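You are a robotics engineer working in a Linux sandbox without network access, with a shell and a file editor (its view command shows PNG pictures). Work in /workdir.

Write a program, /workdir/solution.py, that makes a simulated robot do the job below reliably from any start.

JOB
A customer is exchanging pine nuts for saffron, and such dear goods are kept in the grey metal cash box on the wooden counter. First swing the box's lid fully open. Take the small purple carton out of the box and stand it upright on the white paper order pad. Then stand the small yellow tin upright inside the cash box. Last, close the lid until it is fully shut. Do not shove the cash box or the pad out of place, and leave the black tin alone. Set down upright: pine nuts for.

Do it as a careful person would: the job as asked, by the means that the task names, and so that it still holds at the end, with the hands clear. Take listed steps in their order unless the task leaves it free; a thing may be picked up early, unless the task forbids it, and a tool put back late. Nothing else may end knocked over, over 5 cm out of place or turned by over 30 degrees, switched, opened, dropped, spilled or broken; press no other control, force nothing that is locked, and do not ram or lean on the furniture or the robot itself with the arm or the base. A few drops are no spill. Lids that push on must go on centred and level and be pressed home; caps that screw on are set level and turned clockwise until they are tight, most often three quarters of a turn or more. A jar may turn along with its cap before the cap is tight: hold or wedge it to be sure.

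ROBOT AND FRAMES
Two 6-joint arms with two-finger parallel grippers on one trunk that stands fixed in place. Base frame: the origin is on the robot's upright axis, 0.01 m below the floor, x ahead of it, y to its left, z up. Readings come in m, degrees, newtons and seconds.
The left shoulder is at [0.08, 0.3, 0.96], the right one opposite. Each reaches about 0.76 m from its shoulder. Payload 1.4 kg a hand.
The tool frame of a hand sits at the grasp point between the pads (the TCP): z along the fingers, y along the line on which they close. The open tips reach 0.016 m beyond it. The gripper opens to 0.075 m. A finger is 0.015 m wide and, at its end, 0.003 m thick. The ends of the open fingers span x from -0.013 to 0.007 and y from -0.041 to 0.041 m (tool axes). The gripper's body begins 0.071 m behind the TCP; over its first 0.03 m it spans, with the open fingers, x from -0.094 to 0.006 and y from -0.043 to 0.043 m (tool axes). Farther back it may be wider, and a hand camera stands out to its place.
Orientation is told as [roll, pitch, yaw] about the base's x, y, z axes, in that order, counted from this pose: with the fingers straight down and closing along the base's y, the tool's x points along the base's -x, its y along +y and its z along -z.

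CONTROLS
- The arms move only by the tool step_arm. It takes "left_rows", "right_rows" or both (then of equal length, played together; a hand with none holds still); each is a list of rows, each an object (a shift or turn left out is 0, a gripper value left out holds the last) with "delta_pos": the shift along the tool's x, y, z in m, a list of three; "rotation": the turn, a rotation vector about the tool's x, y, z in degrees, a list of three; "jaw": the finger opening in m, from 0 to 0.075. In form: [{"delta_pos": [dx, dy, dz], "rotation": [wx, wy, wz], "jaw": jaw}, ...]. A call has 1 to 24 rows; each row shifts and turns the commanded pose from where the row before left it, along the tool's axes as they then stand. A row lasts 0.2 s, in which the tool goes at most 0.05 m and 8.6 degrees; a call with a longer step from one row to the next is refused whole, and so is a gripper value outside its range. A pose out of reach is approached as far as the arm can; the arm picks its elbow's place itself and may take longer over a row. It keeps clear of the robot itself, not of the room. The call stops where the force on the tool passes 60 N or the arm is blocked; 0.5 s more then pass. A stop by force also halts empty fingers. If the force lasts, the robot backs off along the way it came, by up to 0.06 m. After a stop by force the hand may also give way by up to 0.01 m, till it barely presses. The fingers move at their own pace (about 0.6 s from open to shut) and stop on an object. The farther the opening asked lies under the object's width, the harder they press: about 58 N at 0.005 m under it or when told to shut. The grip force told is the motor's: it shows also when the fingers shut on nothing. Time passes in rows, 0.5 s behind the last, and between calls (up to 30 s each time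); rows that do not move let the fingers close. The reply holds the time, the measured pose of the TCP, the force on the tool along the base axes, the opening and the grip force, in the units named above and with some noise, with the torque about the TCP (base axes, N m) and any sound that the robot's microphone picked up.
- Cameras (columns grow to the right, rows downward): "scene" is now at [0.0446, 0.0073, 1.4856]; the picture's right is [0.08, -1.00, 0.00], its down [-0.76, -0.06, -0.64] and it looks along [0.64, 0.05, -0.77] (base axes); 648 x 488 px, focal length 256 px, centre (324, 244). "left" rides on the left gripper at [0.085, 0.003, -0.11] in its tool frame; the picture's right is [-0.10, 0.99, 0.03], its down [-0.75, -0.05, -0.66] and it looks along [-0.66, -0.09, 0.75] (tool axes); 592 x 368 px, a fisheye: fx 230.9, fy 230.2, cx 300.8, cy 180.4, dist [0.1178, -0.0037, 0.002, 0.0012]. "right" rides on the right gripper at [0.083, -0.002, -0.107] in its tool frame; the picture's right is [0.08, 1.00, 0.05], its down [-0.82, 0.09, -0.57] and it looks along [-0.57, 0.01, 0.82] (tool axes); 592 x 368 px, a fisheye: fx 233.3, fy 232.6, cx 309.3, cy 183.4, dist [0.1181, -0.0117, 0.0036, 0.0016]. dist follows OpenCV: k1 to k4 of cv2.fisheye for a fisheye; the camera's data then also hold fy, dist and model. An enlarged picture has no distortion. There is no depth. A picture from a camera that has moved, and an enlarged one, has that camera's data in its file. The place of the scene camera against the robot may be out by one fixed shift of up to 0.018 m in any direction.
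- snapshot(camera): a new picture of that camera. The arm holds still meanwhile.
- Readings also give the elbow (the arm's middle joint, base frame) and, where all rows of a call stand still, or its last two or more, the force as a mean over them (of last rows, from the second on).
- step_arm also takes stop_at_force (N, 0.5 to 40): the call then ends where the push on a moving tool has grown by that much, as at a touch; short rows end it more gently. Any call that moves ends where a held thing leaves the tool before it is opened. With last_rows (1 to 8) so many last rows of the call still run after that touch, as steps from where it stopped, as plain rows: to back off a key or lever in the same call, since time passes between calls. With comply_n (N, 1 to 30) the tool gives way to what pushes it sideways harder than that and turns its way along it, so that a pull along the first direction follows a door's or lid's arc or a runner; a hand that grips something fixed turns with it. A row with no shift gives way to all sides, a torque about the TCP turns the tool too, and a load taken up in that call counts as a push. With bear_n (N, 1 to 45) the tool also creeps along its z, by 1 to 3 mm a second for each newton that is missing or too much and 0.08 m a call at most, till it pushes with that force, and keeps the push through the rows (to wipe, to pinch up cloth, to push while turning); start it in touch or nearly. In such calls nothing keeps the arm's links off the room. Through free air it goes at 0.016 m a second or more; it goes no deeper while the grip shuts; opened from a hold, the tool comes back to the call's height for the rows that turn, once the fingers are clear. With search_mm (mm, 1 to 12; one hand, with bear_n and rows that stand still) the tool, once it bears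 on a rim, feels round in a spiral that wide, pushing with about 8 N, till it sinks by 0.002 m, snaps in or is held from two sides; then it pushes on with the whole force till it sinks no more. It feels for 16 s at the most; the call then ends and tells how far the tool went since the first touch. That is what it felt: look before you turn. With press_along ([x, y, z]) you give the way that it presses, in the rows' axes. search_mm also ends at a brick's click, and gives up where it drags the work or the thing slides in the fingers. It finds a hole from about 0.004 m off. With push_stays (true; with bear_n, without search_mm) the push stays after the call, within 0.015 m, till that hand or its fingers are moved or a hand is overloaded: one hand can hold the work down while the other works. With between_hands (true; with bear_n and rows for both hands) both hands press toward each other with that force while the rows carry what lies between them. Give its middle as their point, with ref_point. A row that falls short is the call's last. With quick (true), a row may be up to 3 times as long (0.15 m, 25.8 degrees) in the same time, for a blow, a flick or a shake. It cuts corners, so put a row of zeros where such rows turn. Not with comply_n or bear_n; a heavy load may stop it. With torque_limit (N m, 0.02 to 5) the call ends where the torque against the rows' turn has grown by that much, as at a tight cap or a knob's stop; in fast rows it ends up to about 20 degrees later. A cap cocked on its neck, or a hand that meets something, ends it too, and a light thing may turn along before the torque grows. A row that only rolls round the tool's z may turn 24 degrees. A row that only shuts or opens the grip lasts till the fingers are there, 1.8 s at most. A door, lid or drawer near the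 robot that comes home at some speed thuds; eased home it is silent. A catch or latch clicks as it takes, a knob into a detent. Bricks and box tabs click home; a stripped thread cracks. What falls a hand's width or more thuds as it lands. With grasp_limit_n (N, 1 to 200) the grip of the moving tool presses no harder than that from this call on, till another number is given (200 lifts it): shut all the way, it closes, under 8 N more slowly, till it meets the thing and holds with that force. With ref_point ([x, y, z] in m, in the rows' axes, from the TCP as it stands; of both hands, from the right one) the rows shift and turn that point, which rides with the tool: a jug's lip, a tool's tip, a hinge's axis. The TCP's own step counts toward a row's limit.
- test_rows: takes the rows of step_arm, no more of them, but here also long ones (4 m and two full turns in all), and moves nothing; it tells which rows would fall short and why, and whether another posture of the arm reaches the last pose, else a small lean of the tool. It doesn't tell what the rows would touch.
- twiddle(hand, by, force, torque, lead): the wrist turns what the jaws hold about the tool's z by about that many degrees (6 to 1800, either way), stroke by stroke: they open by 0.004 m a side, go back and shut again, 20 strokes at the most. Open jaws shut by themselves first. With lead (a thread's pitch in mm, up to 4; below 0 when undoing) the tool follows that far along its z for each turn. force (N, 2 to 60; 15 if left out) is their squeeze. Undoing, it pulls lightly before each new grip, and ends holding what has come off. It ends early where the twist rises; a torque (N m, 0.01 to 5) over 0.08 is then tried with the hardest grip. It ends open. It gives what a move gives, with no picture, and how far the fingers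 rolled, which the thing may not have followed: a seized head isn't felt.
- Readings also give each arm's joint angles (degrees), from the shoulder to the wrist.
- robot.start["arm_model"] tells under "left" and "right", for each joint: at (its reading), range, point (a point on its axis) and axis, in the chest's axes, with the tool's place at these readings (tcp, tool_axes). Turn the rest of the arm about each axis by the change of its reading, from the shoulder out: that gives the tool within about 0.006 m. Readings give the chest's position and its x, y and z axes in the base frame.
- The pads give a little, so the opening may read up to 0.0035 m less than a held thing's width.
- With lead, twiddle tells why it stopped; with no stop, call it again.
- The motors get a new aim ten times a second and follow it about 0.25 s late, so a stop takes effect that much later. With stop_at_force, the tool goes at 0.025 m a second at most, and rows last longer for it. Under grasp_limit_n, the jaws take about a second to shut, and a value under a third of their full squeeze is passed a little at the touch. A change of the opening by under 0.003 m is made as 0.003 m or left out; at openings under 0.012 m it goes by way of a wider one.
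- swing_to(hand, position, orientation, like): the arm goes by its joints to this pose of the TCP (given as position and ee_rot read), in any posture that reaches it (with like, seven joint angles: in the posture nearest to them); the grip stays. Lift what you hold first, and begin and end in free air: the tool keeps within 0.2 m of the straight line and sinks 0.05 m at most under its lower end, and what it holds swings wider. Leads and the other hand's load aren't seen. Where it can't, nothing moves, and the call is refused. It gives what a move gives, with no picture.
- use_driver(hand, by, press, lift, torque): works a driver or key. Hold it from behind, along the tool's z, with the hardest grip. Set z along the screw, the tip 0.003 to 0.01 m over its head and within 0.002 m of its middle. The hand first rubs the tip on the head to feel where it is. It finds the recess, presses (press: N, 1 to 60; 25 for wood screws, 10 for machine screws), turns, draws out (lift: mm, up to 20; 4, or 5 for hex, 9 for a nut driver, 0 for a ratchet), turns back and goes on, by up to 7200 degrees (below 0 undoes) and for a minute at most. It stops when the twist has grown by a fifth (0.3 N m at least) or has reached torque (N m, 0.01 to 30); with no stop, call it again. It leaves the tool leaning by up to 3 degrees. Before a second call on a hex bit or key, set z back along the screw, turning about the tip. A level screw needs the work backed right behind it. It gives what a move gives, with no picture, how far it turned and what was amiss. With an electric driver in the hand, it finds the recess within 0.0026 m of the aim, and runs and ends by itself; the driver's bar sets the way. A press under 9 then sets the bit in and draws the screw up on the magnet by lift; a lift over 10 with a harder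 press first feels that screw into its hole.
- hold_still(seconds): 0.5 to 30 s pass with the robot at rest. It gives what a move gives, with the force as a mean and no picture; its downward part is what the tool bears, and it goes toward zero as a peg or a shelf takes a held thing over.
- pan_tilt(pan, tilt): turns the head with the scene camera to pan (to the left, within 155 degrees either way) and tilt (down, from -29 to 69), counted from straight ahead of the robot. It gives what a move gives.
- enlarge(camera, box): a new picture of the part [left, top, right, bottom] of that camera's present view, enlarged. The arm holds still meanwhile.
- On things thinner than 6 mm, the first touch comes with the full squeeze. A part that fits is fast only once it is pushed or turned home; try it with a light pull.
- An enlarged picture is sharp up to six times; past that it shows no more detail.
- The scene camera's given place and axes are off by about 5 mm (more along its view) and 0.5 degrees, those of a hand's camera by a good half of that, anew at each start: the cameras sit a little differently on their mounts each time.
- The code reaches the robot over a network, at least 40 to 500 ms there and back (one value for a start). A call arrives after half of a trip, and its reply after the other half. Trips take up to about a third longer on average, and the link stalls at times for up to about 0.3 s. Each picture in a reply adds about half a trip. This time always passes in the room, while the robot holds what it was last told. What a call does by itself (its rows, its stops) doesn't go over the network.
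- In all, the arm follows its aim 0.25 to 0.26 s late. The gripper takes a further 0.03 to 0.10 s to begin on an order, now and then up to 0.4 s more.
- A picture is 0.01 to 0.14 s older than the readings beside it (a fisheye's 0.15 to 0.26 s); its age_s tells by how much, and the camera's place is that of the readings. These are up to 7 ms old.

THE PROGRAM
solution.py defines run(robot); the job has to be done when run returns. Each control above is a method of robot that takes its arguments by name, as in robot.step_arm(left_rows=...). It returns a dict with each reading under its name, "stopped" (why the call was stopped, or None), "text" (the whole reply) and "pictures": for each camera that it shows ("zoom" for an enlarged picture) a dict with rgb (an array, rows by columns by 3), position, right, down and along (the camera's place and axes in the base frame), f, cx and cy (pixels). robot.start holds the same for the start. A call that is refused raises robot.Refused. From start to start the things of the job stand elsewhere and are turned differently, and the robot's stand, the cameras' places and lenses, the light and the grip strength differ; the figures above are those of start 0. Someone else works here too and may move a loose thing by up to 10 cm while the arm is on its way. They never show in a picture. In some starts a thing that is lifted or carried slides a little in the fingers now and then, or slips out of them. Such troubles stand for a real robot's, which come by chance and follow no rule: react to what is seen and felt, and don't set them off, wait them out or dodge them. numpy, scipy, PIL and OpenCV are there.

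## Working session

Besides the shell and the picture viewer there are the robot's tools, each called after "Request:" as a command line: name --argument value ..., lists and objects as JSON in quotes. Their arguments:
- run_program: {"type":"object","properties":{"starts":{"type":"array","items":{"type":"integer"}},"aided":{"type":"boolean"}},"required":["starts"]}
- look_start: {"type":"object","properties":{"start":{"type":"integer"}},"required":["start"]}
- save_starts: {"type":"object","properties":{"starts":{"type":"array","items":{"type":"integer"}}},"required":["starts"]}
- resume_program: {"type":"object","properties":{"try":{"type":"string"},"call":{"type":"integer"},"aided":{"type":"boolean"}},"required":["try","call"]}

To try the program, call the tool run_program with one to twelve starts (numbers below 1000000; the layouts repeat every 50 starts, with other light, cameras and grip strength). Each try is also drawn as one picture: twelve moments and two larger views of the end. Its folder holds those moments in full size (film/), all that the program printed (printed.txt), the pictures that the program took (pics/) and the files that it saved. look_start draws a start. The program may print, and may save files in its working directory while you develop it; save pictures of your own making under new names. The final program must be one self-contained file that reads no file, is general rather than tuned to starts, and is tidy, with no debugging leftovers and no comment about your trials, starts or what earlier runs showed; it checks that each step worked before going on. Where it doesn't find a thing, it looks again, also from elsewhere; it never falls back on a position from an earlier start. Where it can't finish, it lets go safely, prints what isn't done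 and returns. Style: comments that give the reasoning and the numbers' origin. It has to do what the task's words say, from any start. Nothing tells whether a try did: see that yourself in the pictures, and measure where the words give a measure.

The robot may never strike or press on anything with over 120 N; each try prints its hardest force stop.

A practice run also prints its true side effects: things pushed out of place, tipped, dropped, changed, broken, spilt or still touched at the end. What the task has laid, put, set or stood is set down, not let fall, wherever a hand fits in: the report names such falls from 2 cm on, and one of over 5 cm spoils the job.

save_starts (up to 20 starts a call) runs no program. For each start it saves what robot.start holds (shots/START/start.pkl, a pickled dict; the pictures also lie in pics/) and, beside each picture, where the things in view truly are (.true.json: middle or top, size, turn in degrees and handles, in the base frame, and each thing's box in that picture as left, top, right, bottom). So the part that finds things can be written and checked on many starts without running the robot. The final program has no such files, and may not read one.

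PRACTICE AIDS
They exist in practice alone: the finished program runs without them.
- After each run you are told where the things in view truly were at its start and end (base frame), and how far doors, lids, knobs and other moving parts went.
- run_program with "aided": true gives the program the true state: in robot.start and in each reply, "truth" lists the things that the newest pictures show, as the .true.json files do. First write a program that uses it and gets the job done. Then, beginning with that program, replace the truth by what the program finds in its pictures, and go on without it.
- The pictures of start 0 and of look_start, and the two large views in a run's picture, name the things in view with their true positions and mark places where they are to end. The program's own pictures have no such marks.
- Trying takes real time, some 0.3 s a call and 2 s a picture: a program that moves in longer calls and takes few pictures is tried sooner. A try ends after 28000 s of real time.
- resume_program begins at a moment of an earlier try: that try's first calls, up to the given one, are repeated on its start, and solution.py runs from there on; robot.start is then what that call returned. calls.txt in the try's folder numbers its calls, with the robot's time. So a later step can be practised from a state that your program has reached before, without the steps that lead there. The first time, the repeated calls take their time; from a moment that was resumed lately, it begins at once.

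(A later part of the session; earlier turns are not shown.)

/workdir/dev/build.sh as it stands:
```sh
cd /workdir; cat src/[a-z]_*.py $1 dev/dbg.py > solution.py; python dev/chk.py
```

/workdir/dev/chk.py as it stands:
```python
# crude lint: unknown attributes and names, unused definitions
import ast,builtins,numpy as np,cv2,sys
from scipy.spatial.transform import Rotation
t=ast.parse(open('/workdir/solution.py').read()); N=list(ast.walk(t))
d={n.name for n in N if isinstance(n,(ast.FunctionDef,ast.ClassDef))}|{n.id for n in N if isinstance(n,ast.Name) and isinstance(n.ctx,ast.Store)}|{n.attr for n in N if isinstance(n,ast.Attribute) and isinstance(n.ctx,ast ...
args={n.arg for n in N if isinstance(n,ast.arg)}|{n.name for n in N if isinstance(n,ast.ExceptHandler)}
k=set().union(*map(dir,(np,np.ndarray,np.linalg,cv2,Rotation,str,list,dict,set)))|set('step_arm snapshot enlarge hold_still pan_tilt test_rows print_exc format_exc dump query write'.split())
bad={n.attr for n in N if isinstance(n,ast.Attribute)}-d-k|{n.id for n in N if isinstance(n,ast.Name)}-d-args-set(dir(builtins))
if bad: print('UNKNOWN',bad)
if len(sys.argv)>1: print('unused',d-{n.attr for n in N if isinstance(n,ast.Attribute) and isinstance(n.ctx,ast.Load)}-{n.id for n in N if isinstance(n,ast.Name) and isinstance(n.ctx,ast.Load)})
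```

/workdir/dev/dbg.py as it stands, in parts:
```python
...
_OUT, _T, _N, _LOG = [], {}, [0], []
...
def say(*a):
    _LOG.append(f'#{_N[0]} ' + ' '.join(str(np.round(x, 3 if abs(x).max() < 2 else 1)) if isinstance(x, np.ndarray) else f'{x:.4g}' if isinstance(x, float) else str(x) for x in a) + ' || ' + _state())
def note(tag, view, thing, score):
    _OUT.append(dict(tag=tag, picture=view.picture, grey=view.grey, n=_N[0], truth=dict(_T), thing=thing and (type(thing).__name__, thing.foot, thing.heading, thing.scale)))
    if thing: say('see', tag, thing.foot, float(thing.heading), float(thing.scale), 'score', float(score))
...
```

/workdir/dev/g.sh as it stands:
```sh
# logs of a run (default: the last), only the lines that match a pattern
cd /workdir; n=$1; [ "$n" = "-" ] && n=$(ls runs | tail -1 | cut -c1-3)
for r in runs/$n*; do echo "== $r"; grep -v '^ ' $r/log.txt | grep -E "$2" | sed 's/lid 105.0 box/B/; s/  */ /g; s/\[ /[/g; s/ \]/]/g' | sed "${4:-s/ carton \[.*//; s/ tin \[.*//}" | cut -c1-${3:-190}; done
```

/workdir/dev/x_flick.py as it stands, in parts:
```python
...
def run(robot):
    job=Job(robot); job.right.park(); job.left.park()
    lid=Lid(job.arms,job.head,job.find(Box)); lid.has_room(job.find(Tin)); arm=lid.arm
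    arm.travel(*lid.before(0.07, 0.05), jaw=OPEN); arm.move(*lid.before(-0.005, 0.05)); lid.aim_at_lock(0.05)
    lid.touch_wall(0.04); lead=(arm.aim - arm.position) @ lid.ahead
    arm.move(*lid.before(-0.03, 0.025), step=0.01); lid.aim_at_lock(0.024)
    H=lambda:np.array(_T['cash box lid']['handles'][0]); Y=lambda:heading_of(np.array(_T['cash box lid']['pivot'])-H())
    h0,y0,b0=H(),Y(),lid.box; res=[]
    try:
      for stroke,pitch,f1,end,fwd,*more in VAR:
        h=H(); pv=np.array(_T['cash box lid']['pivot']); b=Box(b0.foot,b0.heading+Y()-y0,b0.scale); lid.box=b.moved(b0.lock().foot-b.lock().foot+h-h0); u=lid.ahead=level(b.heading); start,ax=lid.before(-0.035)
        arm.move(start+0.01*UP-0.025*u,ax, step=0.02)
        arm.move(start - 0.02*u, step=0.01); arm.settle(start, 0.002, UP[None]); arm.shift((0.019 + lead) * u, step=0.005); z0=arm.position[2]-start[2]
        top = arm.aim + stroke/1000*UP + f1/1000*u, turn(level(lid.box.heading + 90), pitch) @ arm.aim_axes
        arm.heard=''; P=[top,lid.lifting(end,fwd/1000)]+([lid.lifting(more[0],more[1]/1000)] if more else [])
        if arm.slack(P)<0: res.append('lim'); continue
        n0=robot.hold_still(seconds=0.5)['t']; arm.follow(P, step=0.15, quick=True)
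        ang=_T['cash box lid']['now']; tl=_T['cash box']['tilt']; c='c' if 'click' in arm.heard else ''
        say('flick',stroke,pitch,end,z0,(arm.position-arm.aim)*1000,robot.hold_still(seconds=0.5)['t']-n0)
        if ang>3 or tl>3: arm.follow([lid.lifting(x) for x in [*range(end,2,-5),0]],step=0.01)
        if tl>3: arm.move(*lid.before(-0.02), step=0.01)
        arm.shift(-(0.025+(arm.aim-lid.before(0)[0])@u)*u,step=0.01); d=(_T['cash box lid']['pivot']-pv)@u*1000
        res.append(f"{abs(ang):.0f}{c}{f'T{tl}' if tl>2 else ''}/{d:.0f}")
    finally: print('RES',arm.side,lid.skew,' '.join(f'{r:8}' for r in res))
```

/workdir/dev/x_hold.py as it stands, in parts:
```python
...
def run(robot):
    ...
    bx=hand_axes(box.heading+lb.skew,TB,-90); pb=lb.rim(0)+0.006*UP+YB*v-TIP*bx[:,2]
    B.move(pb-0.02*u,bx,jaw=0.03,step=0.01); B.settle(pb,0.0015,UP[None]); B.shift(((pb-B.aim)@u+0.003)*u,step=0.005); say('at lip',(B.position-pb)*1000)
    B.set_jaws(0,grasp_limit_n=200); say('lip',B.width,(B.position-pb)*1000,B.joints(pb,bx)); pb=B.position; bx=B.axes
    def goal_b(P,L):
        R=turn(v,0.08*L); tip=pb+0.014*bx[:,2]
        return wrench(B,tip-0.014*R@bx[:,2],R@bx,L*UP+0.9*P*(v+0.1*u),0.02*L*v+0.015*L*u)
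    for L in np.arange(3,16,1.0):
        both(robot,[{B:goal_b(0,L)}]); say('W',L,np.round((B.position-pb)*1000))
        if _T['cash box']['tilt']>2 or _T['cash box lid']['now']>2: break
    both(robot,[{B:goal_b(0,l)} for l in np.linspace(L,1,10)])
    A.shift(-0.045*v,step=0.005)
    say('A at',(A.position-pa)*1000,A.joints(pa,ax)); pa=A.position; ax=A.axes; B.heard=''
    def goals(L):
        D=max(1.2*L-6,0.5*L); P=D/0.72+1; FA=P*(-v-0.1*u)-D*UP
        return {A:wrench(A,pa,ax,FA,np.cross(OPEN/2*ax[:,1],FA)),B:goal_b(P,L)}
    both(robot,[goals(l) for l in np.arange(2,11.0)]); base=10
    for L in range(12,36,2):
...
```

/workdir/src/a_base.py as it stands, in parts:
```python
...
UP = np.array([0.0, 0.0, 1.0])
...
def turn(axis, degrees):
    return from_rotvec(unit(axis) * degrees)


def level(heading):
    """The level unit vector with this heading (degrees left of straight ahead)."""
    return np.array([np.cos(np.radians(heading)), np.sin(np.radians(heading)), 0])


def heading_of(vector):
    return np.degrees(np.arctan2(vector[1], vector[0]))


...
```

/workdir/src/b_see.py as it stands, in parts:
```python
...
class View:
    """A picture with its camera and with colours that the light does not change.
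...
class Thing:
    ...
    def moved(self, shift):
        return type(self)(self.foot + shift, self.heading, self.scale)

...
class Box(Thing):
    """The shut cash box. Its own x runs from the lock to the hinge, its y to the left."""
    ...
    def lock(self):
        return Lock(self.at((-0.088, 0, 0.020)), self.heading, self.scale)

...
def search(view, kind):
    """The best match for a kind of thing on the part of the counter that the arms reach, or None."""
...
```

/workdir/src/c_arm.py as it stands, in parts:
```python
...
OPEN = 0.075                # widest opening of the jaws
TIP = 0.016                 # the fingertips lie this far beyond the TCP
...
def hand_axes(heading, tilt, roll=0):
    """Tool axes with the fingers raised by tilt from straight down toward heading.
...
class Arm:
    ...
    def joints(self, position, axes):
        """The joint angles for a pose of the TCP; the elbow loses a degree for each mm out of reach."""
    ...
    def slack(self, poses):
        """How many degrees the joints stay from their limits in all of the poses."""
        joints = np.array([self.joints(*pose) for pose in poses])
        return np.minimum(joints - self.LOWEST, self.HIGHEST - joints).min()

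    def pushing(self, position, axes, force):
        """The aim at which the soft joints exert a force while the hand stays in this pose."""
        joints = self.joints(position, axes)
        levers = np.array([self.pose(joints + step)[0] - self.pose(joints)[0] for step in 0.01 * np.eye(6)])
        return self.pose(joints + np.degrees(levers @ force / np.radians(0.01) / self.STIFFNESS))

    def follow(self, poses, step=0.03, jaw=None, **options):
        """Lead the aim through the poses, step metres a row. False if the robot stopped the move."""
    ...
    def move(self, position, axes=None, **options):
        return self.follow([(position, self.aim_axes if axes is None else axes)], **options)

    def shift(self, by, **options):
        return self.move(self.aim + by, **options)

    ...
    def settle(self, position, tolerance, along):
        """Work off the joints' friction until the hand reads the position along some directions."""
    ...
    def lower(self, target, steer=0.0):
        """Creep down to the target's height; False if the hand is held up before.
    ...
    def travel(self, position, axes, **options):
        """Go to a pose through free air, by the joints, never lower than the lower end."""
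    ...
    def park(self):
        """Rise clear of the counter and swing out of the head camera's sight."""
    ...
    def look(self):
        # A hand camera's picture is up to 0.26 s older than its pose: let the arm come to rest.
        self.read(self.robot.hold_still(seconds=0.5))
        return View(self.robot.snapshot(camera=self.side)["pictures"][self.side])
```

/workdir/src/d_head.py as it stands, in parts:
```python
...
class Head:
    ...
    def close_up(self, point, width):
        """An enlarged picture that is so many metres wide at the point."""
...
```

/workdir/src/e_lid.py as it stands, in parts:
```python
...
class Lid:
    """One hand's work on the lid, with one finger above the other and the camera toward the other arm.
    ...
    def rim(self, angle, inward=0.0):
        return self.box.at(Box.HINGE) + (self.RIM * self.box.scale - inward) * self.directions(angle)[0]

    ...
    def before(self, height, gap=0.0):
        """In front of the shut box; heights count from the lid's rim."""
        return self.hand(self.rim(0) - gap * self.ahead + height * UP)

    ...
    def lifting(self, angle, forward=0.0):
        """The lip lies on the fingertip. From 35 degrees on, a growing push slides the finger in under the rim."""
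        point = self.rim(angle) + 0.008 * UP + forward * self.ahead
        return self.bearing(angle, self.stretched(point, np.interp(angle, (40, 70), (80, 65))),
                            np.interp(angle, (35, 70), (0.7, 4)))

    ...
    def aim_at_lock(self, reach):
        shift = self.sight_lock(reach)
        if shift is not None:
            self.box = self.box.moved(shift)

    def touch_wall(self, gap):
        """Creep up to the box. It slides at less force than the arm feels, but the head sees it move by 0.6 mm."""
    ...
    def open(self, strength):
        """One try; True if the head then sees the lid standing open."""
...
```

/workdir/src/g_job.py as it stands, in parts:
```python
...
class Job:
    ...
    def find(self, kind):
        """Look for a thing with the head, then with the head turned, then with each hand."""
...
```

```bash
cd /workdir; cat > dev/x_stiff.py <<'EOF'
TILT=86; SIDE=1; Q5=72
# depth, rise, advance, end angle, forward
VAR=[(35,80,3,15,8),(35,110,6,20,10),(35,149,10,26,12),(42,149,10,26,12),(42,148,20,28,14),(42,149,2,26,12)]
def run(robot):
    job=Job(robot); job.right.park(); job.left.park()
    lid=Lid(job.arms,job.head,job.find(Box)); arm=lid.arm=job.arms[SIDE]; lid.flip=-1
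    hand=lid.hand; lid.hand=lambda point,tilt=80,deep=0.0,opening=OPEN: hand(point,tilt+TILT-80,deep,opening)
    def cost(s):
        lid.skew=s; return abs(abs(arm.joints(*lid.before(0))[4])-Q5)+0.1*abs(s)+10*max(0,5-arm.slack([lid.before(-0.04,0.05),lid.before(0.07,0.05),lid.before(0.11)]))
    lid.skew=min(range(-25,26,2),key=cost)
    arm.travel(*lid.before(0.07, 0.05), jaw=OPEN); arm.move(*lid.before(-0.005, 0.05)); lid.aim_at_lock(0.05)
    lid.touch_wall(0.04); lead=(arm.aim - arm.position) @ lid.ahead
    arm.move(*lid.before(-0.025, 0.025), step=0.01); lid.aim_at_lock(0.024)
    arm.move(*lid.before(-0.01, 0.02), step=0.01); arm.lower(lid.before(-0.07,0.02)[0]); floor=(arm.position-lid.before(0)[0])[2]; say('floor',floor,arm.joints(arm.position,arm.axes))
    note('low',job.head.close_up(lid.rim(0)-0.06*lid.ahead,0.4),None,0); arm.move(*lid.before(-0.02, 0.025), step=0.01)
    H=lambda:np.array(_T['cash box lid']['handles'][0]); Y=lambda:heading_of(np.array(_T['cash box lid']['pivot'])-H())
    h0,y0,b0=H(),Y(),lid.box; res=[]
    try:
      for depth,stroke,f1,end,fwd in VAR:
        h=H(); pv=np.array(_T['cash box lid']['pivot']); b=Box(b0.foot,b0.heading+Y()-y0,b0.scale); lid.box=b.moved(b0.lock().foot-b.lock().foot+h-h0); u=lid.ahead=level(b.heading); start,ax=lid.before(max(-depth/1000,floor+0.002))
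        arm.move(start+0.01*UP-0.025*u,ax, step=0.02)
        arm.move(start - 0.02*u, step=0.01); arm.settle(start, 0.002, UP[None]); arm.shift((0.019 + lead) * u, step=0.005); z0=arm.position-start
        top = arm.aim + stroke/1000*UP + f1/1000*u, arm.aim_axes
        arm.heard=''; P=[top,lid.lifting(end,fwd/1000)]
        if arm.slack(P)<0: res.append('lim'); continue
        n0=robot.hold_still(seconds=0.5)['t']; arm.follow(P, step=0.15, quick=True)
        ang=_T['cash box lid']['now']; tl=_T['cash box']['tilt']; c='c' if 'click' in arm.heard else ''
        say('flick',depth,stroke,end,z0*1000,(arm.position-arm.aim)*1000,robot.hold_still(seconds=0.5)['t']-n0)
        if ang>3 or tl>3: arm.follow([lid.lifting(x) for x in [*range(end,2,-5),0]],step=0.01)
        if tl>3: arm.move(*lid.before(-0.02), step=0.01)
        arm.shift(-(0.025+(arm.aim-lid.before(0)[0])@u)*u,step=0.01); d=(_T['cash box lid']['pivot']-pv)@u*1000
        res.append(f"{abs(ang):.0f}{c}{f'T{tl}' if tl>2 else ''}/{d:.0f}")
    finally: print('RES',arm.side,lid.skew,f'{floor*1000:.0f}',' '.join(f'{r:8}' for r in res))
EOF
sh dev/build.sh dev/x_stiff.py
```

```text
(no output)
```

Request:
run_program --starts '[57,65,60,64,59]' --aided true

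```text
start 57: the program ran to its end; ended at 126 s after 118 calls; force stops 0; side effects: the hand isn't clear of cash box lid; picture: runs/069_start57/film.png
truly, at the start (base frame, m): cash box lid middle [0.581, 0.03, 0.965], turned to -0.0 degrees (shut 0.0, open 105.0); saffron carton middle [0.565, 0.028, 0.926], turned 95.0 degrees; order pad middle [0.631, -0.208, 0.896], turned 97.0 degrees; pine nut tin middle [0.529, -0.283, 0.921], turned -80.0 degrees; pepper tin middle [0.439, -0.346, 0.921], turned 68.0 degrees; cash box middle [0.584, 0.03, 0.917], turned -85.0 degrees; cash register void key middle [0.671, -0.401, 1.061], slid to -0.0 (shut 0.0, open 0.004); cash register drawer release key middle [0.672, -0.453, 1.061], slid to -0.0 (shut 0.0, open 0.004)
truly, at the end (base frame, m): cash box lid middle [0.601, 0.043, 0.965], turned to -0.0 degrees (shut 0.0, open 105.0); saffron carton middle [0.649, 0.039, 0.926], turned 84.0 degrees; order pad middle [0.631, -0.208, 0.896], turned 97.0 degrees; pine nut tin middle [0.529, -0.283, 0.921], turned -80.0 degrees; cash box middle [0.604, 0.043, 0.917], turned -96.0 degrees; pepper tin middle [0.439, -0.346, 0.921], turned 68.0 degrees
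truly, parts that move: cash box lid turns from 0 (shut) to 105 (open) degrees: -0 at the start, -0 to -0 on the way, -0 at the end; cash register void key slides from 0 (shut) to 4 (open) mm: -0 at the start, -0 to -0 on the way, -0 at the end; cash register drawer release key slides from 0 (shut) to 4 (open) mm: -0 at the start, -0 to -0 on the way, -0 at the end; cash register bag key slides from 0 (shut) to 4 (open) mm: -0 at the start, -0 to -0 on the way, -0 at the end; cash register total key slides from 0 (shut) to 4 (open) mm: -0 at the start, -0 to -0 on the way, -0 at the end; cash register juice key slides from 0 (shut) to 4 (open) mm: -0 at the start, -0 to -0 on the way, -0 at the end; cash register granita key slides from 0 (shut) to 4 (open) mm: -0 at the start, -0 to -0 on the way, -0 at the end; cash register wine key slides from 0 (shut) to 4 (open) mm: -0 at the start, -0 to -0 on the way, -0 at the end
RES right -19 -35 0T6/5    0T12/11  0T18/5   0T18/7   0T30/-9  lim

start 65: the program ran to its end; ended at 154 s after 128 calls; force stops 0; side effects: cash box is still touched; picture: runs/069_start65/film.png
truly, at the start (base frame, m): cash box lid middle [0.49, 0.125, 0.976], turned to -0.0 degrees (shut 0.0, open 105.0); saffron carton middle [0.472, 0.125, 0.934], turned 89.0 degrees; order pad middle [0.599, -0.167, 0.904], turned -144.0 degrees; pine nut tin middle [0.432, -0.126, 0.931], turned -48.0 degrees; pepper tin middle [0.408, -0.267, 0.931], turned 105.0 degrees; cash box middle [0.492, 0.125, 0.927], turned -91.0 degrees; cash register drawer middle [0.648, -0.487, 0.934], slid to 0.0 (shut 0.0, open 0.24); cash register void key middle [0.627, -0.338, 1.069], slid to -0.0 (shut 0.0, open 0.004); cash register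 drawer release key middle [0.631, -0.39, 1.069], slid to -0.0 (shut 0.0, open 0.004); cash register total key middle [0.64, -0.494, 1.069], slid to -0.0 (shut 0.0, open 0.004); cash register bag key middle [0.676, -0.334, 1.069], slid to -0.0 (shut 0.0, open 0.004); cash register juice key middle [0.681, -0.386, 1.069], slid to -0.0 (shut 0.0, open 0.004); cash register chestnuts key middle [0.685, -0.437, 1.069], slid to -0.0 (shut 0.0, open 0.004)
truly, at the end (base frame, m): cash box lid middle [0.529, 0.139, 0.976], turned to -0.0 degrees (shut 0.0, open 105.0); saffron carton middle [0.587, 0.127, 0.934], turned 79.0 degrees; order pad middle [0.599, -0.167, 0.904], turned -144.0 degrees; pine nut tin middle [0.432, -0.126, 0.931], turned -48.0 degrees; cash box middle [0.531, 0.138, 0.927], turned -101.0 degrees; pepper tin middle [0.408, -0.267, 0.931], turned 105.0 degrees
truly, parts that move: cash box lid turns from 0 (shut) to 105 (open) degrees: -0 at the start, -0 to -0 on the way, -0 at the end; cash register drawer slides from 0 (shut) to 240 (open) mm: 0 at the start, 0 to 0 on the way, 0 at the end; cash register void key slides from 0 (shut) to 4 (open) mm: -0 at the start, -0 to -0 on the way, -0 at the end; cash register drawer release key slides from 0 (shut) to 4 (open) mm: -0 at the start, -0 to -0 on the way, -0 at the end; cash register total key slides from 0 (shut) to 4 (open) mm: -0 at the start, -0 to -0 on the way, -0 at the end; cash register bag key slides from 0 (shut) to 4 (open) mm: -0 at the start, -0 to -0 on the way, -0 at the end; cash register juice key slides from 0 (shut) to 4 (open) mm: -0 at the start, -0 to -0 on the way, -0 at the end; cash register chestnuts key slides from 0 (shut) to 4 (open) mm: -0 at the start,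 -0 to -0 on the way, -0 at the end
RES right 1 -29 0T4/8    0T9/10   0T18/8   0T20/4   0T23/5   lim

start 60: the program ran to its end; ended at 131 s after 120 calls; force stops 0; side effects: none; picture: runs/069_start60/film.png
truly, at the start (base frame, m): cash box lid middle [0.551, 0.044, 0.977], turned to -0.0 degrees (shut 0.0, open 105.0); saffron carton middle [0.533, 0.047, 0.931], turned 80.0 degrees; order pad middle [0.553, -0.229, 0.9], turned 89.0 degrees; pine nut tin middle [0.4, -0.175, 0.925], turned 51.0 degrees; pepper tin middle [0.39, -0.324, 0.925], turned 107.0 degrees; cash register drawer release key middle [0.61, -0.446, 1.065], slid to -0.0 (shut 0.0, open 0.004); cash box middle [0.553, 0.043, 0.924], turned -100.0 degrees; cash register void key middle [0.612, -0.394, 1.065], slid to -0.0 (shut 0.0, open 0.004); cash register total key middle [0.606, -0.55, 1.065], slid to -0.0 (shut 0.0, open 0.004); cash register drawer middle [0.615, -0.544, 0.93], slid to 0.0 (shut 0.0, open 0.24); cash register juice key middle [0.66, -0.448, 1.065], slid to -0.0 (shut 0.0, open 0.004); cash register chestnuts key middle [0.658, -0.5, 1.065], slid to -0.0 (shut 0.0, open 0.004); cash register bag key middle [0.662, -0.396, 1.065], slid to -0.0 (shut 0.0, open 0.004); cash register parsley key middle [0.656, -0.552, 1.065], slid to -0.0 (shut 0.0, open 0.004)
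truly, at the end (base frame, m): cash box lid middle [0.575, 0.058, 0.977], turned to -0.0 degrees (shut 0.0, open 105.0); saffron carton middle [0.557, 0.066, 0.931], turned 69.0 degrees; order pad middle [0.553, -0.229, 0.9], turned 89.0 degrees; pine nut tin middle [0.4, -0.175, 0.925], turned 51.0 degrees; cash box middle [0.578, 0.057, 0.924], turned -111.0 degrees; pepper tin middle [0.39, -0.324, 0.925], turned 107.0 degrees
truly, parts that move: cash box lid turns from 0 (shut) to 105 (open) degrees: -0 at the start, -0 to -0 on the way, -0 at the end; cash register drawer release key slides from 0 (shut) to 4 (open) mm: -0 at the start, -0 to -0 on the way, -0 at the end; cash register void key slides from 0 (shut) to 4 (open) mm: -0 at the start, -0 to -0 on the way, -0 at the end; cash register total key slides from 0 (shut) to 4 (open) mm: -0 at the start, -0 to -0 on the way, -0 at the end; cash register drawer slides from 0 (shut) to 240 (open) mm: 0 at the start, 0 to 0 on the way, 0 at the end; cash register juice key slides from 0 (shut) to 4 (open) mm: -0 at the start, -0 to -0 on the way, -0 at the end; cash register chestnuts key slides from 0 (shut) to 4 (open) mm: -0 at the start, -0 to -0 on the way, -0 at the end; cash register bag key slides from 0 (shut) to 4 (open) mm: -0 at the start, -0 to -0 on the way, -0 at the end
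RES right 1 -34 0T3/-14  0T12/5   0T20/2   0T15/11  0T20/11  0T20/3

start 64: the program ran to its end; ended at 120 s after 114 calls; force stops 0; side effects: cash box was pushed out of place; picture: runs/069_start64/film.png
truly, at the start (base frame, m): cash box lid middle [0.555, -0.036, 0.979], turned to -0.0 degrees (shut 0.0, open 105.0); saffron carton middle [0.536, -0.038, 0.931], turned 95.0 degrees; order pad middle [0.632, -0.275, 0.902], turned 98.0 degrees; pine nut tin middle [0.487, -0.267, 0.928], turned -156.0 degrees; pepper tin middle [0.393, -0.384, 0.928], turned 119.0 degrees; cash box middle [0.558, -0.036, 0.926], turned -85.0 degrees; cash register void key middle [0.616, -0.449, 1.066], slid to -0.0 (shut 0.0, open 0.004); cash register drawer release key middle [0.613, -0.501, 1.066], slid to -0.0 (shut 0.0, open 0.004)
truly, at the end (base frame, m): cash box lid middle [0.693, -0.024, 0.979], turned to -0.0 degrees (shut 0.0, open 105.0); saffron carton middle [0.758, -0.03, 0.931], turned 84.0 degrees; order pad middle [0.632, -0.275, 0.902], turned 98.0 degrees; pine nut tin middle [0.487, -0.267, 0.928], turned -156.0 degrees; cash box middle [0.695, -0.024, 0.926], turned -96.0 degrees; pepper tin middle [0.393, -0.384, 0.928], turned 119.0 degrees; cash register void key middle [0.616, -0.449, 1.066], slid to -0.0 (shut 0.0, open 0.004)
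truly, parts that move: cash box lid turns from 0 (shut) to 105 (open) degrees: -0 at the start, -0 to -0 on the way, -0 at the end; cash register void key slides from 0 (shut) to 4 (open) mm: -0 at the start, -0 to -0 on the way, -0 at the end; cash register drawer release key slides from 0 (shut) to 4 (open) mm: -0 at the start, -0 to -0 on the way, -0 at the end; cash register bag key slides from 0 (shut) to 4 (open) mm: -0 at the start, -0 to -0 on the way, -0 at the end; cash register total key slides from 0 (shut) to 4 (open) mm: -0 at the start, -0 to -0 on the way, -0 at the end; cash register juice key slides from 0 (shut) to 4 (open) mm: -0 at the start, -0 to -0 on the way, -0 at the end; cash register chestnuts key slides from 0 (shut) to 4 (open) mm: -0 at the start, -0 to -0 on the way, -0 at the end; cash register drawer slides from 0 (shut) to 240 (open) mm: 0 at the start, 0 to 0 on the way, 0 at the end
RES right -21 -39 0T7/11   0/23     0/27     0/24     0T14/29  0/22

start 59: the program ran to its end; ended at 138 s after 120 calls; force stops 0; side effects: cash box was pushed out of place; picture: runs/069_start59/film.png
truly, at the start (base frame, m): cash box lid middle [0.569, -0.012, 0.987], turned to -0.0 degrees (shut 0.0, open 105.0); saffron carton middle [0.55, -0.008, 0.94], turned 78.0 degrees; order pad middle [0.604, -0.312, 0.91], turned -43.0 degrees; pine nut tin middle [0.379, -0.145, 0.936], turned -16.0 degrees; pepper tin middle [0.388, -0.39, 0.936], turned 93.0 degrees; cash box middle [0.571, -0.012, 0.934], turned -102.0 degrees; cash register void key middle [0.611, -0.491, 1.074], slid to -0.0 (shut 0.0, open 0.004)
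truly, at the end (base frame, m): cash box lid middle [0.623, -0.006, 0.987], turned to -0.0 degrees (shut 0.0, open 105.0); saffron carton middle [0.663, 0.053, 0.94], turned 66.0 degrees; order pad middle [0.604, -0.312, 0.91], turned -43.0 degrees; pine nut tin middle [0.379, -0.145, 0.936], turned -16.0 degrees; cash box middle [0.626, -0.007, 0.934], turned -110.0 degrees; pepper tin middle [0.388, -0.39, 0.936], turned 93.0 degrees
truly, parts that move: cash box lid turns from 0 (shut) to 105 (open) degrees: -0 at the start, -0 to -0 on the way, -0 at the end; cash register void key slides from 0 (shut) to 4 (open) mm: -0 at the start, -0 to -0 on the way, -0 at the end; cash register drawer release key slides from 0 (shut) to 4 (open) mm: -0 at the start, -0 to -0 on the way, -0 at the end; cash register total key slides from 0 (shut) to 4 (open) mm: -0 at the start, -0 to -0 on the way, -0 at the end; cash register bag key slides from 0 (shut) to 4 (open) mm: -0 at the start, -0 to -0 on the way, -0 at the end; cash register juice key slides from 0 (shut) to 4 (open) mm: -0 at the start, -0 to -0 on the way, -0 at the end; cash register chestnuts key slides from 0 (shut) to 4 (open) mm: -0 at the start, -0 to -0 on the way, -0 at the end; cash register drawer slides from 0 (shut) to 240 (open) mm: 0 at the start, 0 to 0 on the way, 0 at the end
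RES right -3 -37 0T5/5    0T10/10  0T17/7   0T18/8   0T18/15  0T16/4
```

```bash
cd /workdir; sh dev/g.sh 069 'flick|floor|touched|!!' 170; sed -n 1,3p runs/069_start57/calls.txt | cut -c1-200; grep -n -B1 -A1 quick runs/069_start57/calls.txt | cut -c1-300 | head -20
```

```text
== runs/069_start57
#42 touched 0.6 [7.4 0.2 4.4] || lid -0.0 box 0,0 y0 t0
#58 floor -0.03545 [59.7 46.3 95.2 -41.1 -74.2 -76.6] || lid -0.0 box 0,0 y0 t0
#68 flick 35 80 15 [1.1 0.6 2.] [-2. 3.7 -34.9] 2.1 || lid 0.0 box 9,2 y-2 t6
#79 flick 35 110 20 [0.8 1.4 2.1] [-0.4 5. -32.2] 2.2 || lid 0.0 box 18,3 y-3 t12
#90 flick 35 149 26 [1.2 0.5 2.4] [1.5 8.2 -31.9] 2.2 || lid 0.0 box 35,8 y-7 t18
#101 flick 42 149 26 [1.307 1.515 1.9] [0.1 9.3 -32.2] 2.2 || lid 0.0 box 40,10 y-10 t18
#112 flick 42 148 28 [0.641 1.71 1.9] [1.8 5. 2.] 2.4 || lid -0.0 box 20,13 y-11 t0
== runs/069_start59
#42 touched 1 [2.3 -0.6 2.3] || lid -0.0 box 1,0 y0 t0
#58 floor -0.03718 [59.1 41.8 101.5 -42.5 -73.2 -78.1] || lid -0.0 box 1,0 y0 t0
#67 flick 35 80 15 [1.8 -0.6 -2.1] [-4.9 5.6 -42.1] 2.4 || lid 0.0 box 10,-1 y0 t5
#77 flick 35 110 20 [1.531 -1.279 -0.675] [0.7 5.1 -41.9] 2.2 || lid 0.0 box 24,-2 y-1 t10
#87 flick 35 149 26 [1.4 -2.1 -0.7] [-1.3 6. -37.7] 2.2 || lid 0.0 box 36,-2 y-2 t17
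#97 flick 42 149 26 [0.6 -2.4 -1.1] [1.3 4.6 -35.7] 2.2 || lid 0.0 box 45,-2 y-4 t18
#107 flick 42 148 28 [0.8 -2.5 -0.4] [3.5 7. -40.5] 2.2 || lid 0.0 box 63,-1 y-6 t18
#117 flick 42 149 26 [0.9 -2.5 -0.6] [-3.3 11.6 -39.8] 2.2 || lid 0.0 box 65,2 y-8 t16
== runs/069_start60
#44 touched 1.8 [7.9 -1. 3.1] || lid -0.0 box 3,1 y-1 t0
#59 floor -0.03375 [63.8 48.6 90.5 -38.6 -73.5 -78.1] || lid -0.0 box 3,1 y-1 t0
#68 flick 35 80 15 [1.858 -1.057 -1.6] [-5.8 5.4 -45.7] 2.3 || lid 0.0 box 12,1 y-2 t3
#76 flick 35 110 20 [1.1 0.9 -2.6] [-1.7 7.3 -40.5] 2.1 || lid 0.0 box 2,4 y-3 t12
#86 flick 35 149 26 [1.5 -2.2 -1.] [0.1 6.1 -28.] 2.2 || lid 0.0 box 11,5 y-5 t20
#96 flick 42 149 26 [1.5 -2.3 -1.3] [3.1 10.5 -39.4] 2.2 || lid 0.0 box 21,9 y-8 t15
#107 flick 42 148 28 [1.554 -1.216 1.3] [4.2 6.7 -33.6] 2.2 || lid 0.0 box 35,6 y-9 t20
#117 flick 42 149 26 [1.3 -2.4 -0.5] [1.5 9.1 -27.6] 2.1 || lid 0.0 box 38,9 y-11 t20
== runs/069_start64
#44 touched 1.2 [9.2 1.4 3.6] || lid -0.0 box 1,0 y0 t0
#60 floor -0.03877 [56. 38.7 113.5 -51.9 -72.6 -78.1] || lid -0.0 box 1,0 y0 t0
#69 flick 35 80 15 [2.2 -0.1 0.] [-2.7 -0.1 -39.5] 2.1 || lid 0.0 box 9,1 y0 t7
#79 flick 35 110 20 [1.373 0.929 -0.173] [-1.4 3.9 -19.7] 2.1 || lid -0.0 box 34,2 y-1 t0
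#87 flick 35 149 26 [1.128 1.03 0.627] [-0.309 -0.574 0.397] 2.3 || lid -0.0 box 61,6 y-3 t0
#95 flick 42 149 26 [1.511 1.588 0.7] [-0.9 2.3 -7.6] 2.1 || lid -0.0 box 85,11 y-7 t0
#103 flick 42 148 28 [2.6 1.9 0.3] [1.8 10.9 -53.7] 2.1 || lid 0.0 box 113,12 y-9 t14
#113 flick 42 149 26 [2.8 1.9 1.4] [0.1 4.2 -9.] 2.1 || lid -0.0 box 137,12 y-11 t0
== runs/069_start65
#54 touched 1.6 [23. -0.6 3.7] || lid -0.0 box 2,1 y0 t0
#68 floor -0.02898 [71.6 50.3 88.7 -39.8 -71.4 -77.9] || lid -0.0 box 2,1 y0 t0
#78 flick 35 80 15 [2. 1.4 1.1] [-4.8 4.7 -43.7] 2.4 || lid 0.0 box 13,2 y-1 t4
#89 flick 35 110 20 [1.849 0.191 1.] [-3.3 3.6 -43.] 2.4 || lid 0.0 box 25,2 y-1 t9
#100 flick 35 149 26 [2. 1. 1.1] [1.4 6.4 -32.5] 2.4 || lid 0.0 box 41,4 y-3 t18
#110 flick 42 149 26 [2.3 -1.6 1.7] [1.5 11.8 -29.5] 2.4 || lid 0.0 box 48,10 y-8 t20
#120 flick 42 148 28 [3.1 -2.4 0.7] [-0.4 5.5 -27.3] 2.5 || lid 0.0 box 54,10 y-10 t23
1 2.0 s step_arm
2 3.8 s step_arm
3 5.8 s step_arm
```

```bash
cd /workdir; cat > dev/x_var.py <<'EOF'
# posture: side, flip, q5 wanted, tilt, opening ; strokes: (virtual mm, pitch per row)
POST=[((0,1,25,72,OPEN),[(0,0),(0,22),(90,0),(90,22)]),((0,1,25,68,0.0),[(0,0),(90,0)]),((0,-1,65,78,OPEN),[(0,0),(90,0)]),((0,-1,60,70,0.0),[(0,0),(90,0)])]
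def true_box():
    l=_T['cash box lid']; pv=np.array(l['pivot']); u=pv-l['handles'][0]; u[2]=0; b=_T['cash box']
    return Box([*b['centre'][:2],b['foot_top_z'][0]],heading_of(u),b['size'][0]/0.254)
def run(robot):
    job=Job(robot); job.right.park(); job.left.park(); job.head.look(); out=[]
    try:
      for (side,flip,q5,tilt,opening),strokes in POST:
        lid=Lid(job.arms,job.head,true_box()); arm=lid.arm=job.arms[side]; lid.flip=flip; res=[]; out.append(res)
        at=lambda z,gap=0.0: lid.hand(lid.rim(0)-gap*lid.ahead+z*UP,tilt,0,opening)
        def cost(s):
            lid.skew=s; return abs(abs(arm.joints(*at(0))[4])-q5)+0.5*abs(s)+10*max(0,5-arm.slack([at(-0.04,0.05),at(0.07,0.05),at(0.11)]))
        lid.skew=min(range(-14,15,2),key=cost)
        arm.travel(*at(0.08,0.05),jaw=opening); arm.move(*at(-0.02,0.03)); arm.lower(at(-0.08,0.03)[0]); floor=(arm.position-at(0)[0])[2]; res.append(f'{lid.skew} {floor*1000:.0f}:')
        off=-0.012
        for virt,pitch in strokes:
            lid.box=true_box(); u=lid.ahead=level(lid.box.heading); v=np.cross(UP,u); f0=lid.box.foot
            arm.move(*at(floor+0.012,0.02-off),step=0.01); arm.move(*at(floor,0.008-off),step=0.01)
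            k=lambda:np.r_[_T['cash box lid']['pivot'][0],_T['cash box lid']['handles'][0][0],_T['cash box']['centre'][0],_T['cash box lid']['centre'][0]].sum(); k0=k()
            for _ in range(20):
                arm.shift(0.003*u)
                if k()-k0>0.0015: break
            off=(arm.position-at(0)[0])@u; z0=(arm.position-at(0)[0])[2]; p0,a0=arm.aim,arm.aim_axes; lid.box=lid.box.moved(off*u)
            tipo=a0@[0,arm.outward*flip*opening/2,TIP]
            def path(z):
                R=turn(v,pitch*z/0.15); return p0+tipo-R@tipo+z*UP+max(z,0)*0.06*u,R@a0
            if virt: arm.follow([path(z) for z in np.linspace(0,-virt/1000,5)[1:]],step=0.03)
            k=0.146; P=[path(k-virt/1000)]+([path(0.15)] if virt else [])+[arm.pushing(*at(0.04,-0.012),2.2*UP)]
            arm.heard=''
            if arm.slack(P)<0: res.append('lim'); arm.move(p0,a0); continue
            arm.follow(P,step=0.15,quick=True)
            ang=_T['cash box lid']['now']; tl=_T['cash box']['tilt']; c='c' if 'click' in arm.heard else ''
            say('flick',virt,pitch,z0*1000,off*1000,(arm.position-arm.aim)*1000); lag=(arm.position-arm.aim)[2]
            if lag<-0.008: arm.move(*at(-0.015,0.003),step=0.008)
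            arm.shift(-(0.025+(arm.aim-at(0)[0])@u)*u,step=0.01); d=(true_box().foot-f0)@u*1000
            res.append(f"{abs(ang):.0f}{c}{f'T{tl}' if tl>1 else ''}{'' if lag<-0.008 else 's'}/{d:.0f}")
        arm.move(*at(0.08,0.05))
    finally: print('RES',' | '.join(' '.join(r) for r in out))
EOF
sh dev/build.sh dev/x_var.py
```

```text
(no output)
```

Request:
run_program --starts '[62,65,60]' --aided true

```text
start 62: the program ran to its end; ended at 184 s after 179 calls; force stops 0; side effects: zafferano tipped; cash box was pushed out of place; picture: runs/070_start62/film.png
truly, at the start (base frame, m): cash box lid middle [0.562, -0.016, 0.975], turned to -0.0 degrees (shut 0.0, open 105.0); saffron carton middle [0.545, -0.014, 0.936], turned 82.0 degrees; order pad middle [0.547, -0.308, 0.906], turned 96.0 degrees; pine nut tin middle [0.412, -0.235, 0.931], turned 105.0 degrees; pepper tin middle [0.395, -0.377, 0.931], turned 99.0 degrees; cash register drawer release key middle [0.6, -0.515, 1.07], slid to -0.0 (shut 0.0, open 0.004); cash register void key middle [0.605, -0.463, 1.07], slid to -0.0 (shut 0.0, open 0.004); cash register total key middle [0.589, -0.618, 1.07], slid to -0.0 (shut 0.0, open 0.004); cash register drawer middle [0.598, -0.613, 0.936], slid to 0.0 (shut 0.0, open 0.24); cash register juice key middle [0.65, -0.52, 1.07], slid to -0.0 (shut 0.0, open 0.004); cash register bag key middle [0.655, -0.468, 1.07], slid to -0.0 (shut 0.0, open 0.004); cash register chestnuts key middle [0.644, -0.572, 1.07], slid to -0.0 (shut 0.0, open 0.004); cash box middle [0.564, -0.017, 0.927], turned -98.0 degrees; cash register parsley key middle [0.639, -0.624, 1.07], slid to -0.0 (shut 0.0, open 0.004)
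truly, at the end (base frame, m): cash box lid middle [0.732, -0.052, 0.975], turned to -0.0 degrees (shut 0.0, open 105.0); saffron carton middle [0.767, -0.054, 0.923], turned 86.0 degrees; order pad middle [0.547, -0.308, 0.906], turned 96.0 degrees; pine nut tin middle [0.412, -0.235, 0.931], turned 105.0 degrees; cash box middle [0.734, -0.052, 0.927], turned -94.0 degrees; pepper tin middle [0.395, -0.377, 0.931], turned 99.0 degrees; cash register void key middle [0.605, -0.463, 1.07], slid to -0.0 (shut 0.0, open 0.004); cash register drawer release key middle [0.6, -0.515, 1.07], slid to -0.0 (shut 0.0, open 0.004); cash register total key middle [0.589, -0.618, 1.07], slid to -0.0 (shut 0.0, open 0.004); cash register bag key middle [0.655, -0.468, 1.07], slid to -0.0 (shut 0.0, open 0.004); cash register juice key middle [0.65, -0.52, 1.07], slid to -0.0 (shut 0.0, open 0.004); cash register chestnuts key middle [0.644, -0.572, 1.07], slid to -0.0 (shut 0.0, open 0.004); cash register drawer middle [0.598, -0.613, 0.936], slid to 0.0 (shut 0.0, open 0.24); cash register parsley key middle [0.639, -0.624, 1.07], slid to -0.0 (shut 0.0, open 0.004); cash register granita key middle [0.705, -0.474, 1.07], slid to -0.0 (shut 0.0, open 0.004); cash register wine key middle [0.699, -0.525, 1.07], slid to -0.0 (shut 0.0, open 0.004)
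truly, parts that move: cash box lid turns from 0 (shut) to 105 (open) degrees: -0 at the start, -0 to 22.5 on the way, -0 at the end; cash register drawer release key slides from 0 (shut) to 4 (open) mm: -0 at the start, -0 to -0 on the way, -0 at the end; cash register void key slides from 0 (shut) to 4 (open) mm: -0 at the start, -0 to -0 on the way, -0 at the end; cash register total key slides from 0 (shut) to 4 (open) mm: -0 at the start, -0 to -0 on the way, -0 at the end; cash register drawer slides from 0 (shut) to 240 (open) mm: 0 at the start, 0 to 0 on the way, 0 at the end; cash register juice key slides from 0 (shut) to 4 (open) mm: -0 at the start, -0 to -0 on the way, -0 at the end; cash register bag key slides from 0 (shut) to 4 (open) mm: -0 at the start, -0 to -0 on the way, -0 at the end; cash register chestnuts key slides from 0 (shut) to 4 (open) mm: -0 at the start, -0 to -0 on the way, -0 at the end
RES -4 -38: 22s/5 0s/13 0s/40 0/36 | 2 -37: 0s/20 0s/30 | 10 -31: lim lim | 4 -35: lim lim

start 65: the program ran to its end; ended at 69 s after 52 calls; force stops 1, the hardest at 60 N; side effects: cash box lid is still touched; picture: runs/070_start65/film.png
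truly, at the start (base frame, m): cash box lid middle [0.49, 0.125, 0.976], turned to -0.0 degrees (shut 0.0, open 105.0); saffron carton middle [0.472, 0.125, 0.934], turned 89.0 degrees; order pad middle [0.599, -0.167, 0.904], turned -144.0 degrees; pine nut tin middle [0.432, -0.126, 0.931], turned -48.0 degrees; pepper tin middle [0.408, -0.267, 0.931], turned 105.0 degrees; cash box middle [0.492, 0.125, 0.927], turned -91.0 degrees; cash register drawer middle [0.648, -0.487, 0.934], slid to 0.0 (shut 0.0, open 0.24); cash register void key middle [0.627, -0.338, 1.069], slid to -0.0 (shut 0.0, open 0.004); cash register drawer release key middle [0.631, -0.39, 1.069], slid to -0.0 (shut 0.0, open 0.004); cash register total key middle [0.64, -0.494, 1.069], slid to -0.0 (shut 0.0, open 0.004); cash register bag key middle [0.676, -0.334, 1.069], slid to -0.0 (shut 0.0, open 0.004); cash register juice key middle [0.681, -0.386, 1.069], slid to -0.0 (shut 0.0, open 0.004); cash register chestnuts key middle [0.685, -0.437, 1.069], slid to -0.0 (shut 0.0, open 0.004)
truly, at the end (base frame, m): cash box lid middle [0.517, 0.124, 0.976], turned to -0.0 degrees (shut 0.0, open 105.0); saffron carton middle [0.499, 0.124, 0.934], turned 91.0 degrees; order pad middle [0.599, -0.167, 0.904], turned -144.0 degrees; pine nut tin middle [0.432, -0.126, 0.931], turned -48.0 degrees; cash box middle [0.519, 0.124, 0.927], turned -89.0 degrees; pepper tin middle [0.408, -0.267, 0.931], turned 105.0 degrees; cash register drawer release key middle [0.631, -0.39, 1.069], slid to -0.0 (shut 0.0, open 0.004); cash register void key middle [0.627, -0.338, 1.069], slid to -0.0 (shut 0.0, open 0.004); cash register total key middle [0.64, -0.494, 1.069], slid to -0.0 (shut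 0.0, open 0.004); cash register juice key middle [0.681, -0.386, 1.069], slid to -0.0 (shut 0.0, open 0.004); cash register chestnuts key middle [0.685, -0.437, 1.069], slid to -0.0 (shut 0.0, open 0.004); cash register bag key middle [0.676, -0.334, 1.069], slid to -0.0 (shut 0.0, open 0.004); cash register drawer middle [0.648, -0.487, 0.934], slid to 0.0 (shut 0.0, open 0.24); cash register parsley key middle [0.69, -0.489, 1.069], slid to -0.0 (shut 0.0, open 0.004)
truly, parts that move: cash box lid turns from 0 (shut) to 105 (open) degrees: -0 at the start, -0 to -0 on the way, -0 at the end; cash register drawer slides from 0 (shut) to 240 (open) mm: 0 at the start, 0 to 0 on the way, 0 at the end; cash register void key slides from 0 (shut) to 4 (open) mm: -0 at the start, -0 to -0 on the way, -0 at the end; cash register drawer release key slides from 0 (shut) to 4 (open) mm: -0 at the start, -0 to -0 on the way, -0 at the end; cash register total key slides from 0 (shut) to 4 (open) mm: -0 at the start, -0 to -0 on the way, -0 at the end; cash register bag key slides from 0 (shut) to 4 (open) mm: -0 at the start, -0 to -0 on the way, -0 at the end; cash register juice key slides from 0 (shut) to 4 (open) mm: -0 at the start, -0 to -0 on the way, -0 at the end; cash register chestnuts key slides from 0 (shut) to 4 (open) mm: -0 at the start, -0 to -0 on the way, -0 at the end
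RES -4 -37: 0s/2 0/7 0/18
Failure('the left arm cannot reach that far')

start 60: the program ran to its end; ended at 51 s after 41 calls; force stops 0; side effects: cash box lid is still touched; picture: runs/070_start60/film.png
truly, at the start (base frame, m): cash box lid middle [0.551, 0.044, 0.977], turned to -0.0 degrees (shut 0.0, open 105.0); saffron carton middle [0.533, 0.047, 0.931], turned 80.0 degrees; order pad middle [0.553, -0.229, 0.9], turned 89.0 degrees; pine nut tin middle [0.4, -0.175, 0.925], turned 51.0 degrees; pepper tin middle [0.39, -0.324, 0.925], turned 107.0 degrees; cash register drawer release key middle [0.61, -0.446, 1.065], slid to -0.0 (shut 0.0, open 0.004); cash box middle [0.553, 0.043, 0.924], turned -100.0 degrees; cash register void key middle [0.612, -0.394, 1.065], slid to -0.0 (shut 0.0, open 0.004); cash register total key middle [0.606, -0.55, 1.065], slid to -0.0 (shut 0.0, open 0.004); cash register drawer middle [0.615, -0.544, 0.93], slid to 0.0 (shut 0.0, open 0.24); cash register juice key middle [0.66, -0.448, 1.065], slid to -0.0 (shut 0.0, open 0.004); cash register chestnuts key middle [0.658, -0.5, 1.065], slid to -0.0 (shut 0.0, open 0.004); cash register bag key middle [0.662, -0.396, 1.065], slid to -0.0 (shut 0.0, open 0.004); cash register parsley key middle [0.656, -0.552, 1.065], slid to -0.0 (shut 0.0, open 0.004)
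truly, at the end (base frame, m): cash box lid middle [0.586, 0.037, 0.977], turned to -0.0 degrees (shut 0.0, open 105.0); order pad middle [0.553, -0.229, 0.9], turned 89.0 degrees; pine nut tin middle [0.4, -0.175, 0.925], turned 51.0 degrees; cash box middle [0.589, 0.036, 0.924], turned -99.0 degrees; pepper tin middle [0.39, -0.324, 0.925], turned 107.0 degrees; cash register drawer release key middle [0.61, -0.446, 1.065], slid to -0.0 (shut 0.0, open 0.004); cash register void key middle [0.612, -0.394, 1.065], slid to -0.0 (shut 0.0, open 0.004); cash register total key middle [0.606, -0.55, 1.065], slid to -0.0 (shut 0.0, open 0.004); cash register juice key middle [0.66, -0.448, 1.065], slid to -0.0 (shut 0.0, open 0.004); cash register bag key middle [0.662, -0.396, 1.065], slid to -0.0 (shut 0.0, open 0.004); cash register chestnuts key middle [0.658, -0.5, 1.065], slid to -0.0 (shut 0.0, open 0.004); cash register parsley key middle [0.656, -0.552, 1.065], slid to -0.0 (shut 0.0, open 0.004); cash register drawer middle [0.615, -0.544, 0.93], slid to 0.0 (shut 0.0, open 0.24); cash register wine key middle [0.71, -0.45, 1.065], slid to -0.0 (shut 0.0, open 0.004); cash register granita key middle [0.712, -0.398, 1.065], slid to -0.0 (shut 0.0, open 0.004); cash register oil key middle [0.708, -0.502, 1.065], slid to -0.0 (shut 0.0, open 0.004)
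truly, parts that move: cash box lid turns from 0 (shut) to 105 (open) degrees: -0 at the start, -0 to -0 on the way, -0 at the end; cash register drawer release key slides from 0 (shut) to 4 (open) mm: -0 at the start, -0 to -0 on the way, -0 at the end; cash register void key slides from 0 (shut) to 4 (open) mm: -0 at the start, -0 to -0 on the way, -0 at the end; cash register total key slides from 0 (shut) to 4 (open) mm: -0 at the start, -0 to -0 on the way, -0 at the end; cash register drawer slides from 0 (shut) to 240 (open) mm: 0 at the start, 0 to 0 on the way, 0 at the end; cash register juice key slides from 0 (shut) to 4 (open) mm: -0 at the start, -0 to -0 on the way, -0 at the end; cash register chestnuts key slides from 0 (shut) to 4 (open) mm: -0 at the start, -0 to -0 on the way, -0 at the end; cash register bag key slides from 0 (shut) to 4 (open) mm: -0 at the start, -0 to -0 on the way, -0 at the end
RES 2 -27: 0s/8 0s/12 0s/13
Failure('the left arm cannot reach that far')
```

```bash
cd /workdir; python - <<'EOF'
import glob,re,collections
R=collections.defaultdict(list)
for f in sorted(glob.glob('runs/*/log.txt')):
    n,s=re.match(r'runs/(\d+)_start(\d+)',f).groups()
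    if int(n)>52: continue
    for l in open(f):
        if re.search(r'^#\d+ (FLICK|flick)',l):
            m=re.search(r'(?:FLICK|flick) (\S+).*lid (\S+) box \S+ \S+ t(\d+)',l)
            if m: R[int(s)].append(f"{m[1][:5]}:{abs(float(m[2])):.0f}"+(f"T" if int(m[3])>2 else ''))
for s in sorted(R): print(s,' '.join(R[s][-9:]))
EOF
```

```text
0 0.149:0 0.09:0 0.11:0 0.13:9 0.149:10 0.06:0 0.08:7 0.1:0 0.1:15
1 0.13:19
2 0.13:0 0.149:0 0.06:0 0.08:0 0.1:0 0.13:0 0.13:15 0.13:18 0.13:18
3 0.12:27 0.12:25 0.12:16 0.12:28 0.12:29 0.14:24 0.14:24 0.14:18 0.14:31
4 0.12:0 0.12:0 0.12:0T 0.12:0T 0.14:0T 0.14:0 0.14:16 0.14:27 0.125:34
5 148:41 120:29 120:29 120:29 120:29 0.125:33 0.125:30 0.125:30 0.125:33
6 0.12:24 0.12:31 0.12:29 0.14:27 0.14:0 0.14:23 0.14:33 0.125:34 0.125:38
7 0.09:0 0.11:13 0.13:14 0.149:14 0.06:10 0.08:11 0.1:11
8 0.09:0 0.11:0 0.13:0 0.149:0 0.08:0
13 120:34 120:32 120:31 0.125:32 0.125:0 0.149:0 0.125:35 0.125:34 0.125:36
19 0.13:0 0.13:0 0.149:0 0.12:19
26 142:0 149:0 148:39 149:0T 149:0T 149:0 149:0 149:0 148:0
29 0.13:15 0.125:26 0.1:22 0.125:26
33 0.13:22
37 149:0 149:0 135:30 125:32 149:0 149:24 149:0 149:0 149:0
50 0.125:0T 0.137:38
53 0.125:27T
54 146:41 142:41 149:27 148:23 149:16 149:11 149:14 149:17 149:33
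57 0.125:0T 0.137:0 0.148:0 0.148:0 0.148:0 0.148:38
58 0.125:28
59 0.125:0 0.137:0 0.148:0 0.148:0
60 0.125:0 0.137:0 0.148:0 0.148:0 0.148:0 0.148:0
61 0.125:31
62 0.125:34
64 0.125:0T 0.137:0T 0.148:0T 0.148:0 0.148:0
65 0.125:0T 0.137:0 0.148:0 0.148:0 0.148:0 0.148:0 0.148:0
66 0.125:0 0.137:38
76 142:0 149:0T 148:0T 149:0T 149:0T 149:0T 149:0T 149:0T 148:0T
79 0.125:0T 0.137:0T 0.148:0 0.148:0 0.148:0T
126 142:0 149:0T 148:0T 149:0T 149:0T 149:0 149:0 149:0 148:0
```

```bash
cd /workdir; cat > dev/x_nail.py <<'EOF'
def true_box():
    l=_T['cash box lid']; pv=np.array(l['pivot']); u=pv-l['handles'][0]; u[2]=0; b=_T['cash box']
    return Box([*b['centre'][:2],b['foot_top_z'][0]],heading_of(u),b['size'][0]/0.254)
def run(robot):
    job=Job(robot); job.right.park(); job.left.park(); job.head.look(); A=job.left
    k=lambda:np.r_[_T['cash box lid']['pivot'][0],_T['cash box lid']['handles'][0][0],_T['cash box']['centre'][0],_T['cash box lid']['centre'][0]].sum()
    for tilt,roll,w in ((24,-90,0),(42,-90,0),(32,0,0),(45,0,0),(32,-45,0),(42,-90,OPEN)):
        box=true_box(); u=level(box.heading); ax=hand_axes(box.heading,tilt,roll); tipo=ax@[0,w/2,TIP]
        p=box.at((-0.0855,0.06,0.068))-tipo
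        A.travel(p+0.06*UP-0.03*u,ax,jaw=w); A.move(p-0.025*u,step=0.015); k0=k()
        for _ in range(16):
            A.shift(0.004*u)
            if k()-k0>0.0015: break
        lead=(A.aim-A.position)@u; lags=[]; zs=[]
        for i in range(10):
            A.shift(-0.004*UP+0.0005*u,step=0.002); lags.append((A.position-A.aim)[2]); zs.append((A.position-p)[2]+0.068)
            if i==3:
                A.look(); note('A',View(robot.enlarge(camera='left',box=[240,130,380,230])['pictures']['zoom']),None,0)
        print(tilt,roll,w,f'lead {lead*1000:.1f}','z',np.round(np.array(zs)*1000),'lag',np.round(np.array(lags)*1000))
        A.move(p-0.03*u,step=0.01); A.shift(0.06*UP)
EOF
sh dev/build.sh dev/x_nail.py
```

```text
(no output)
```

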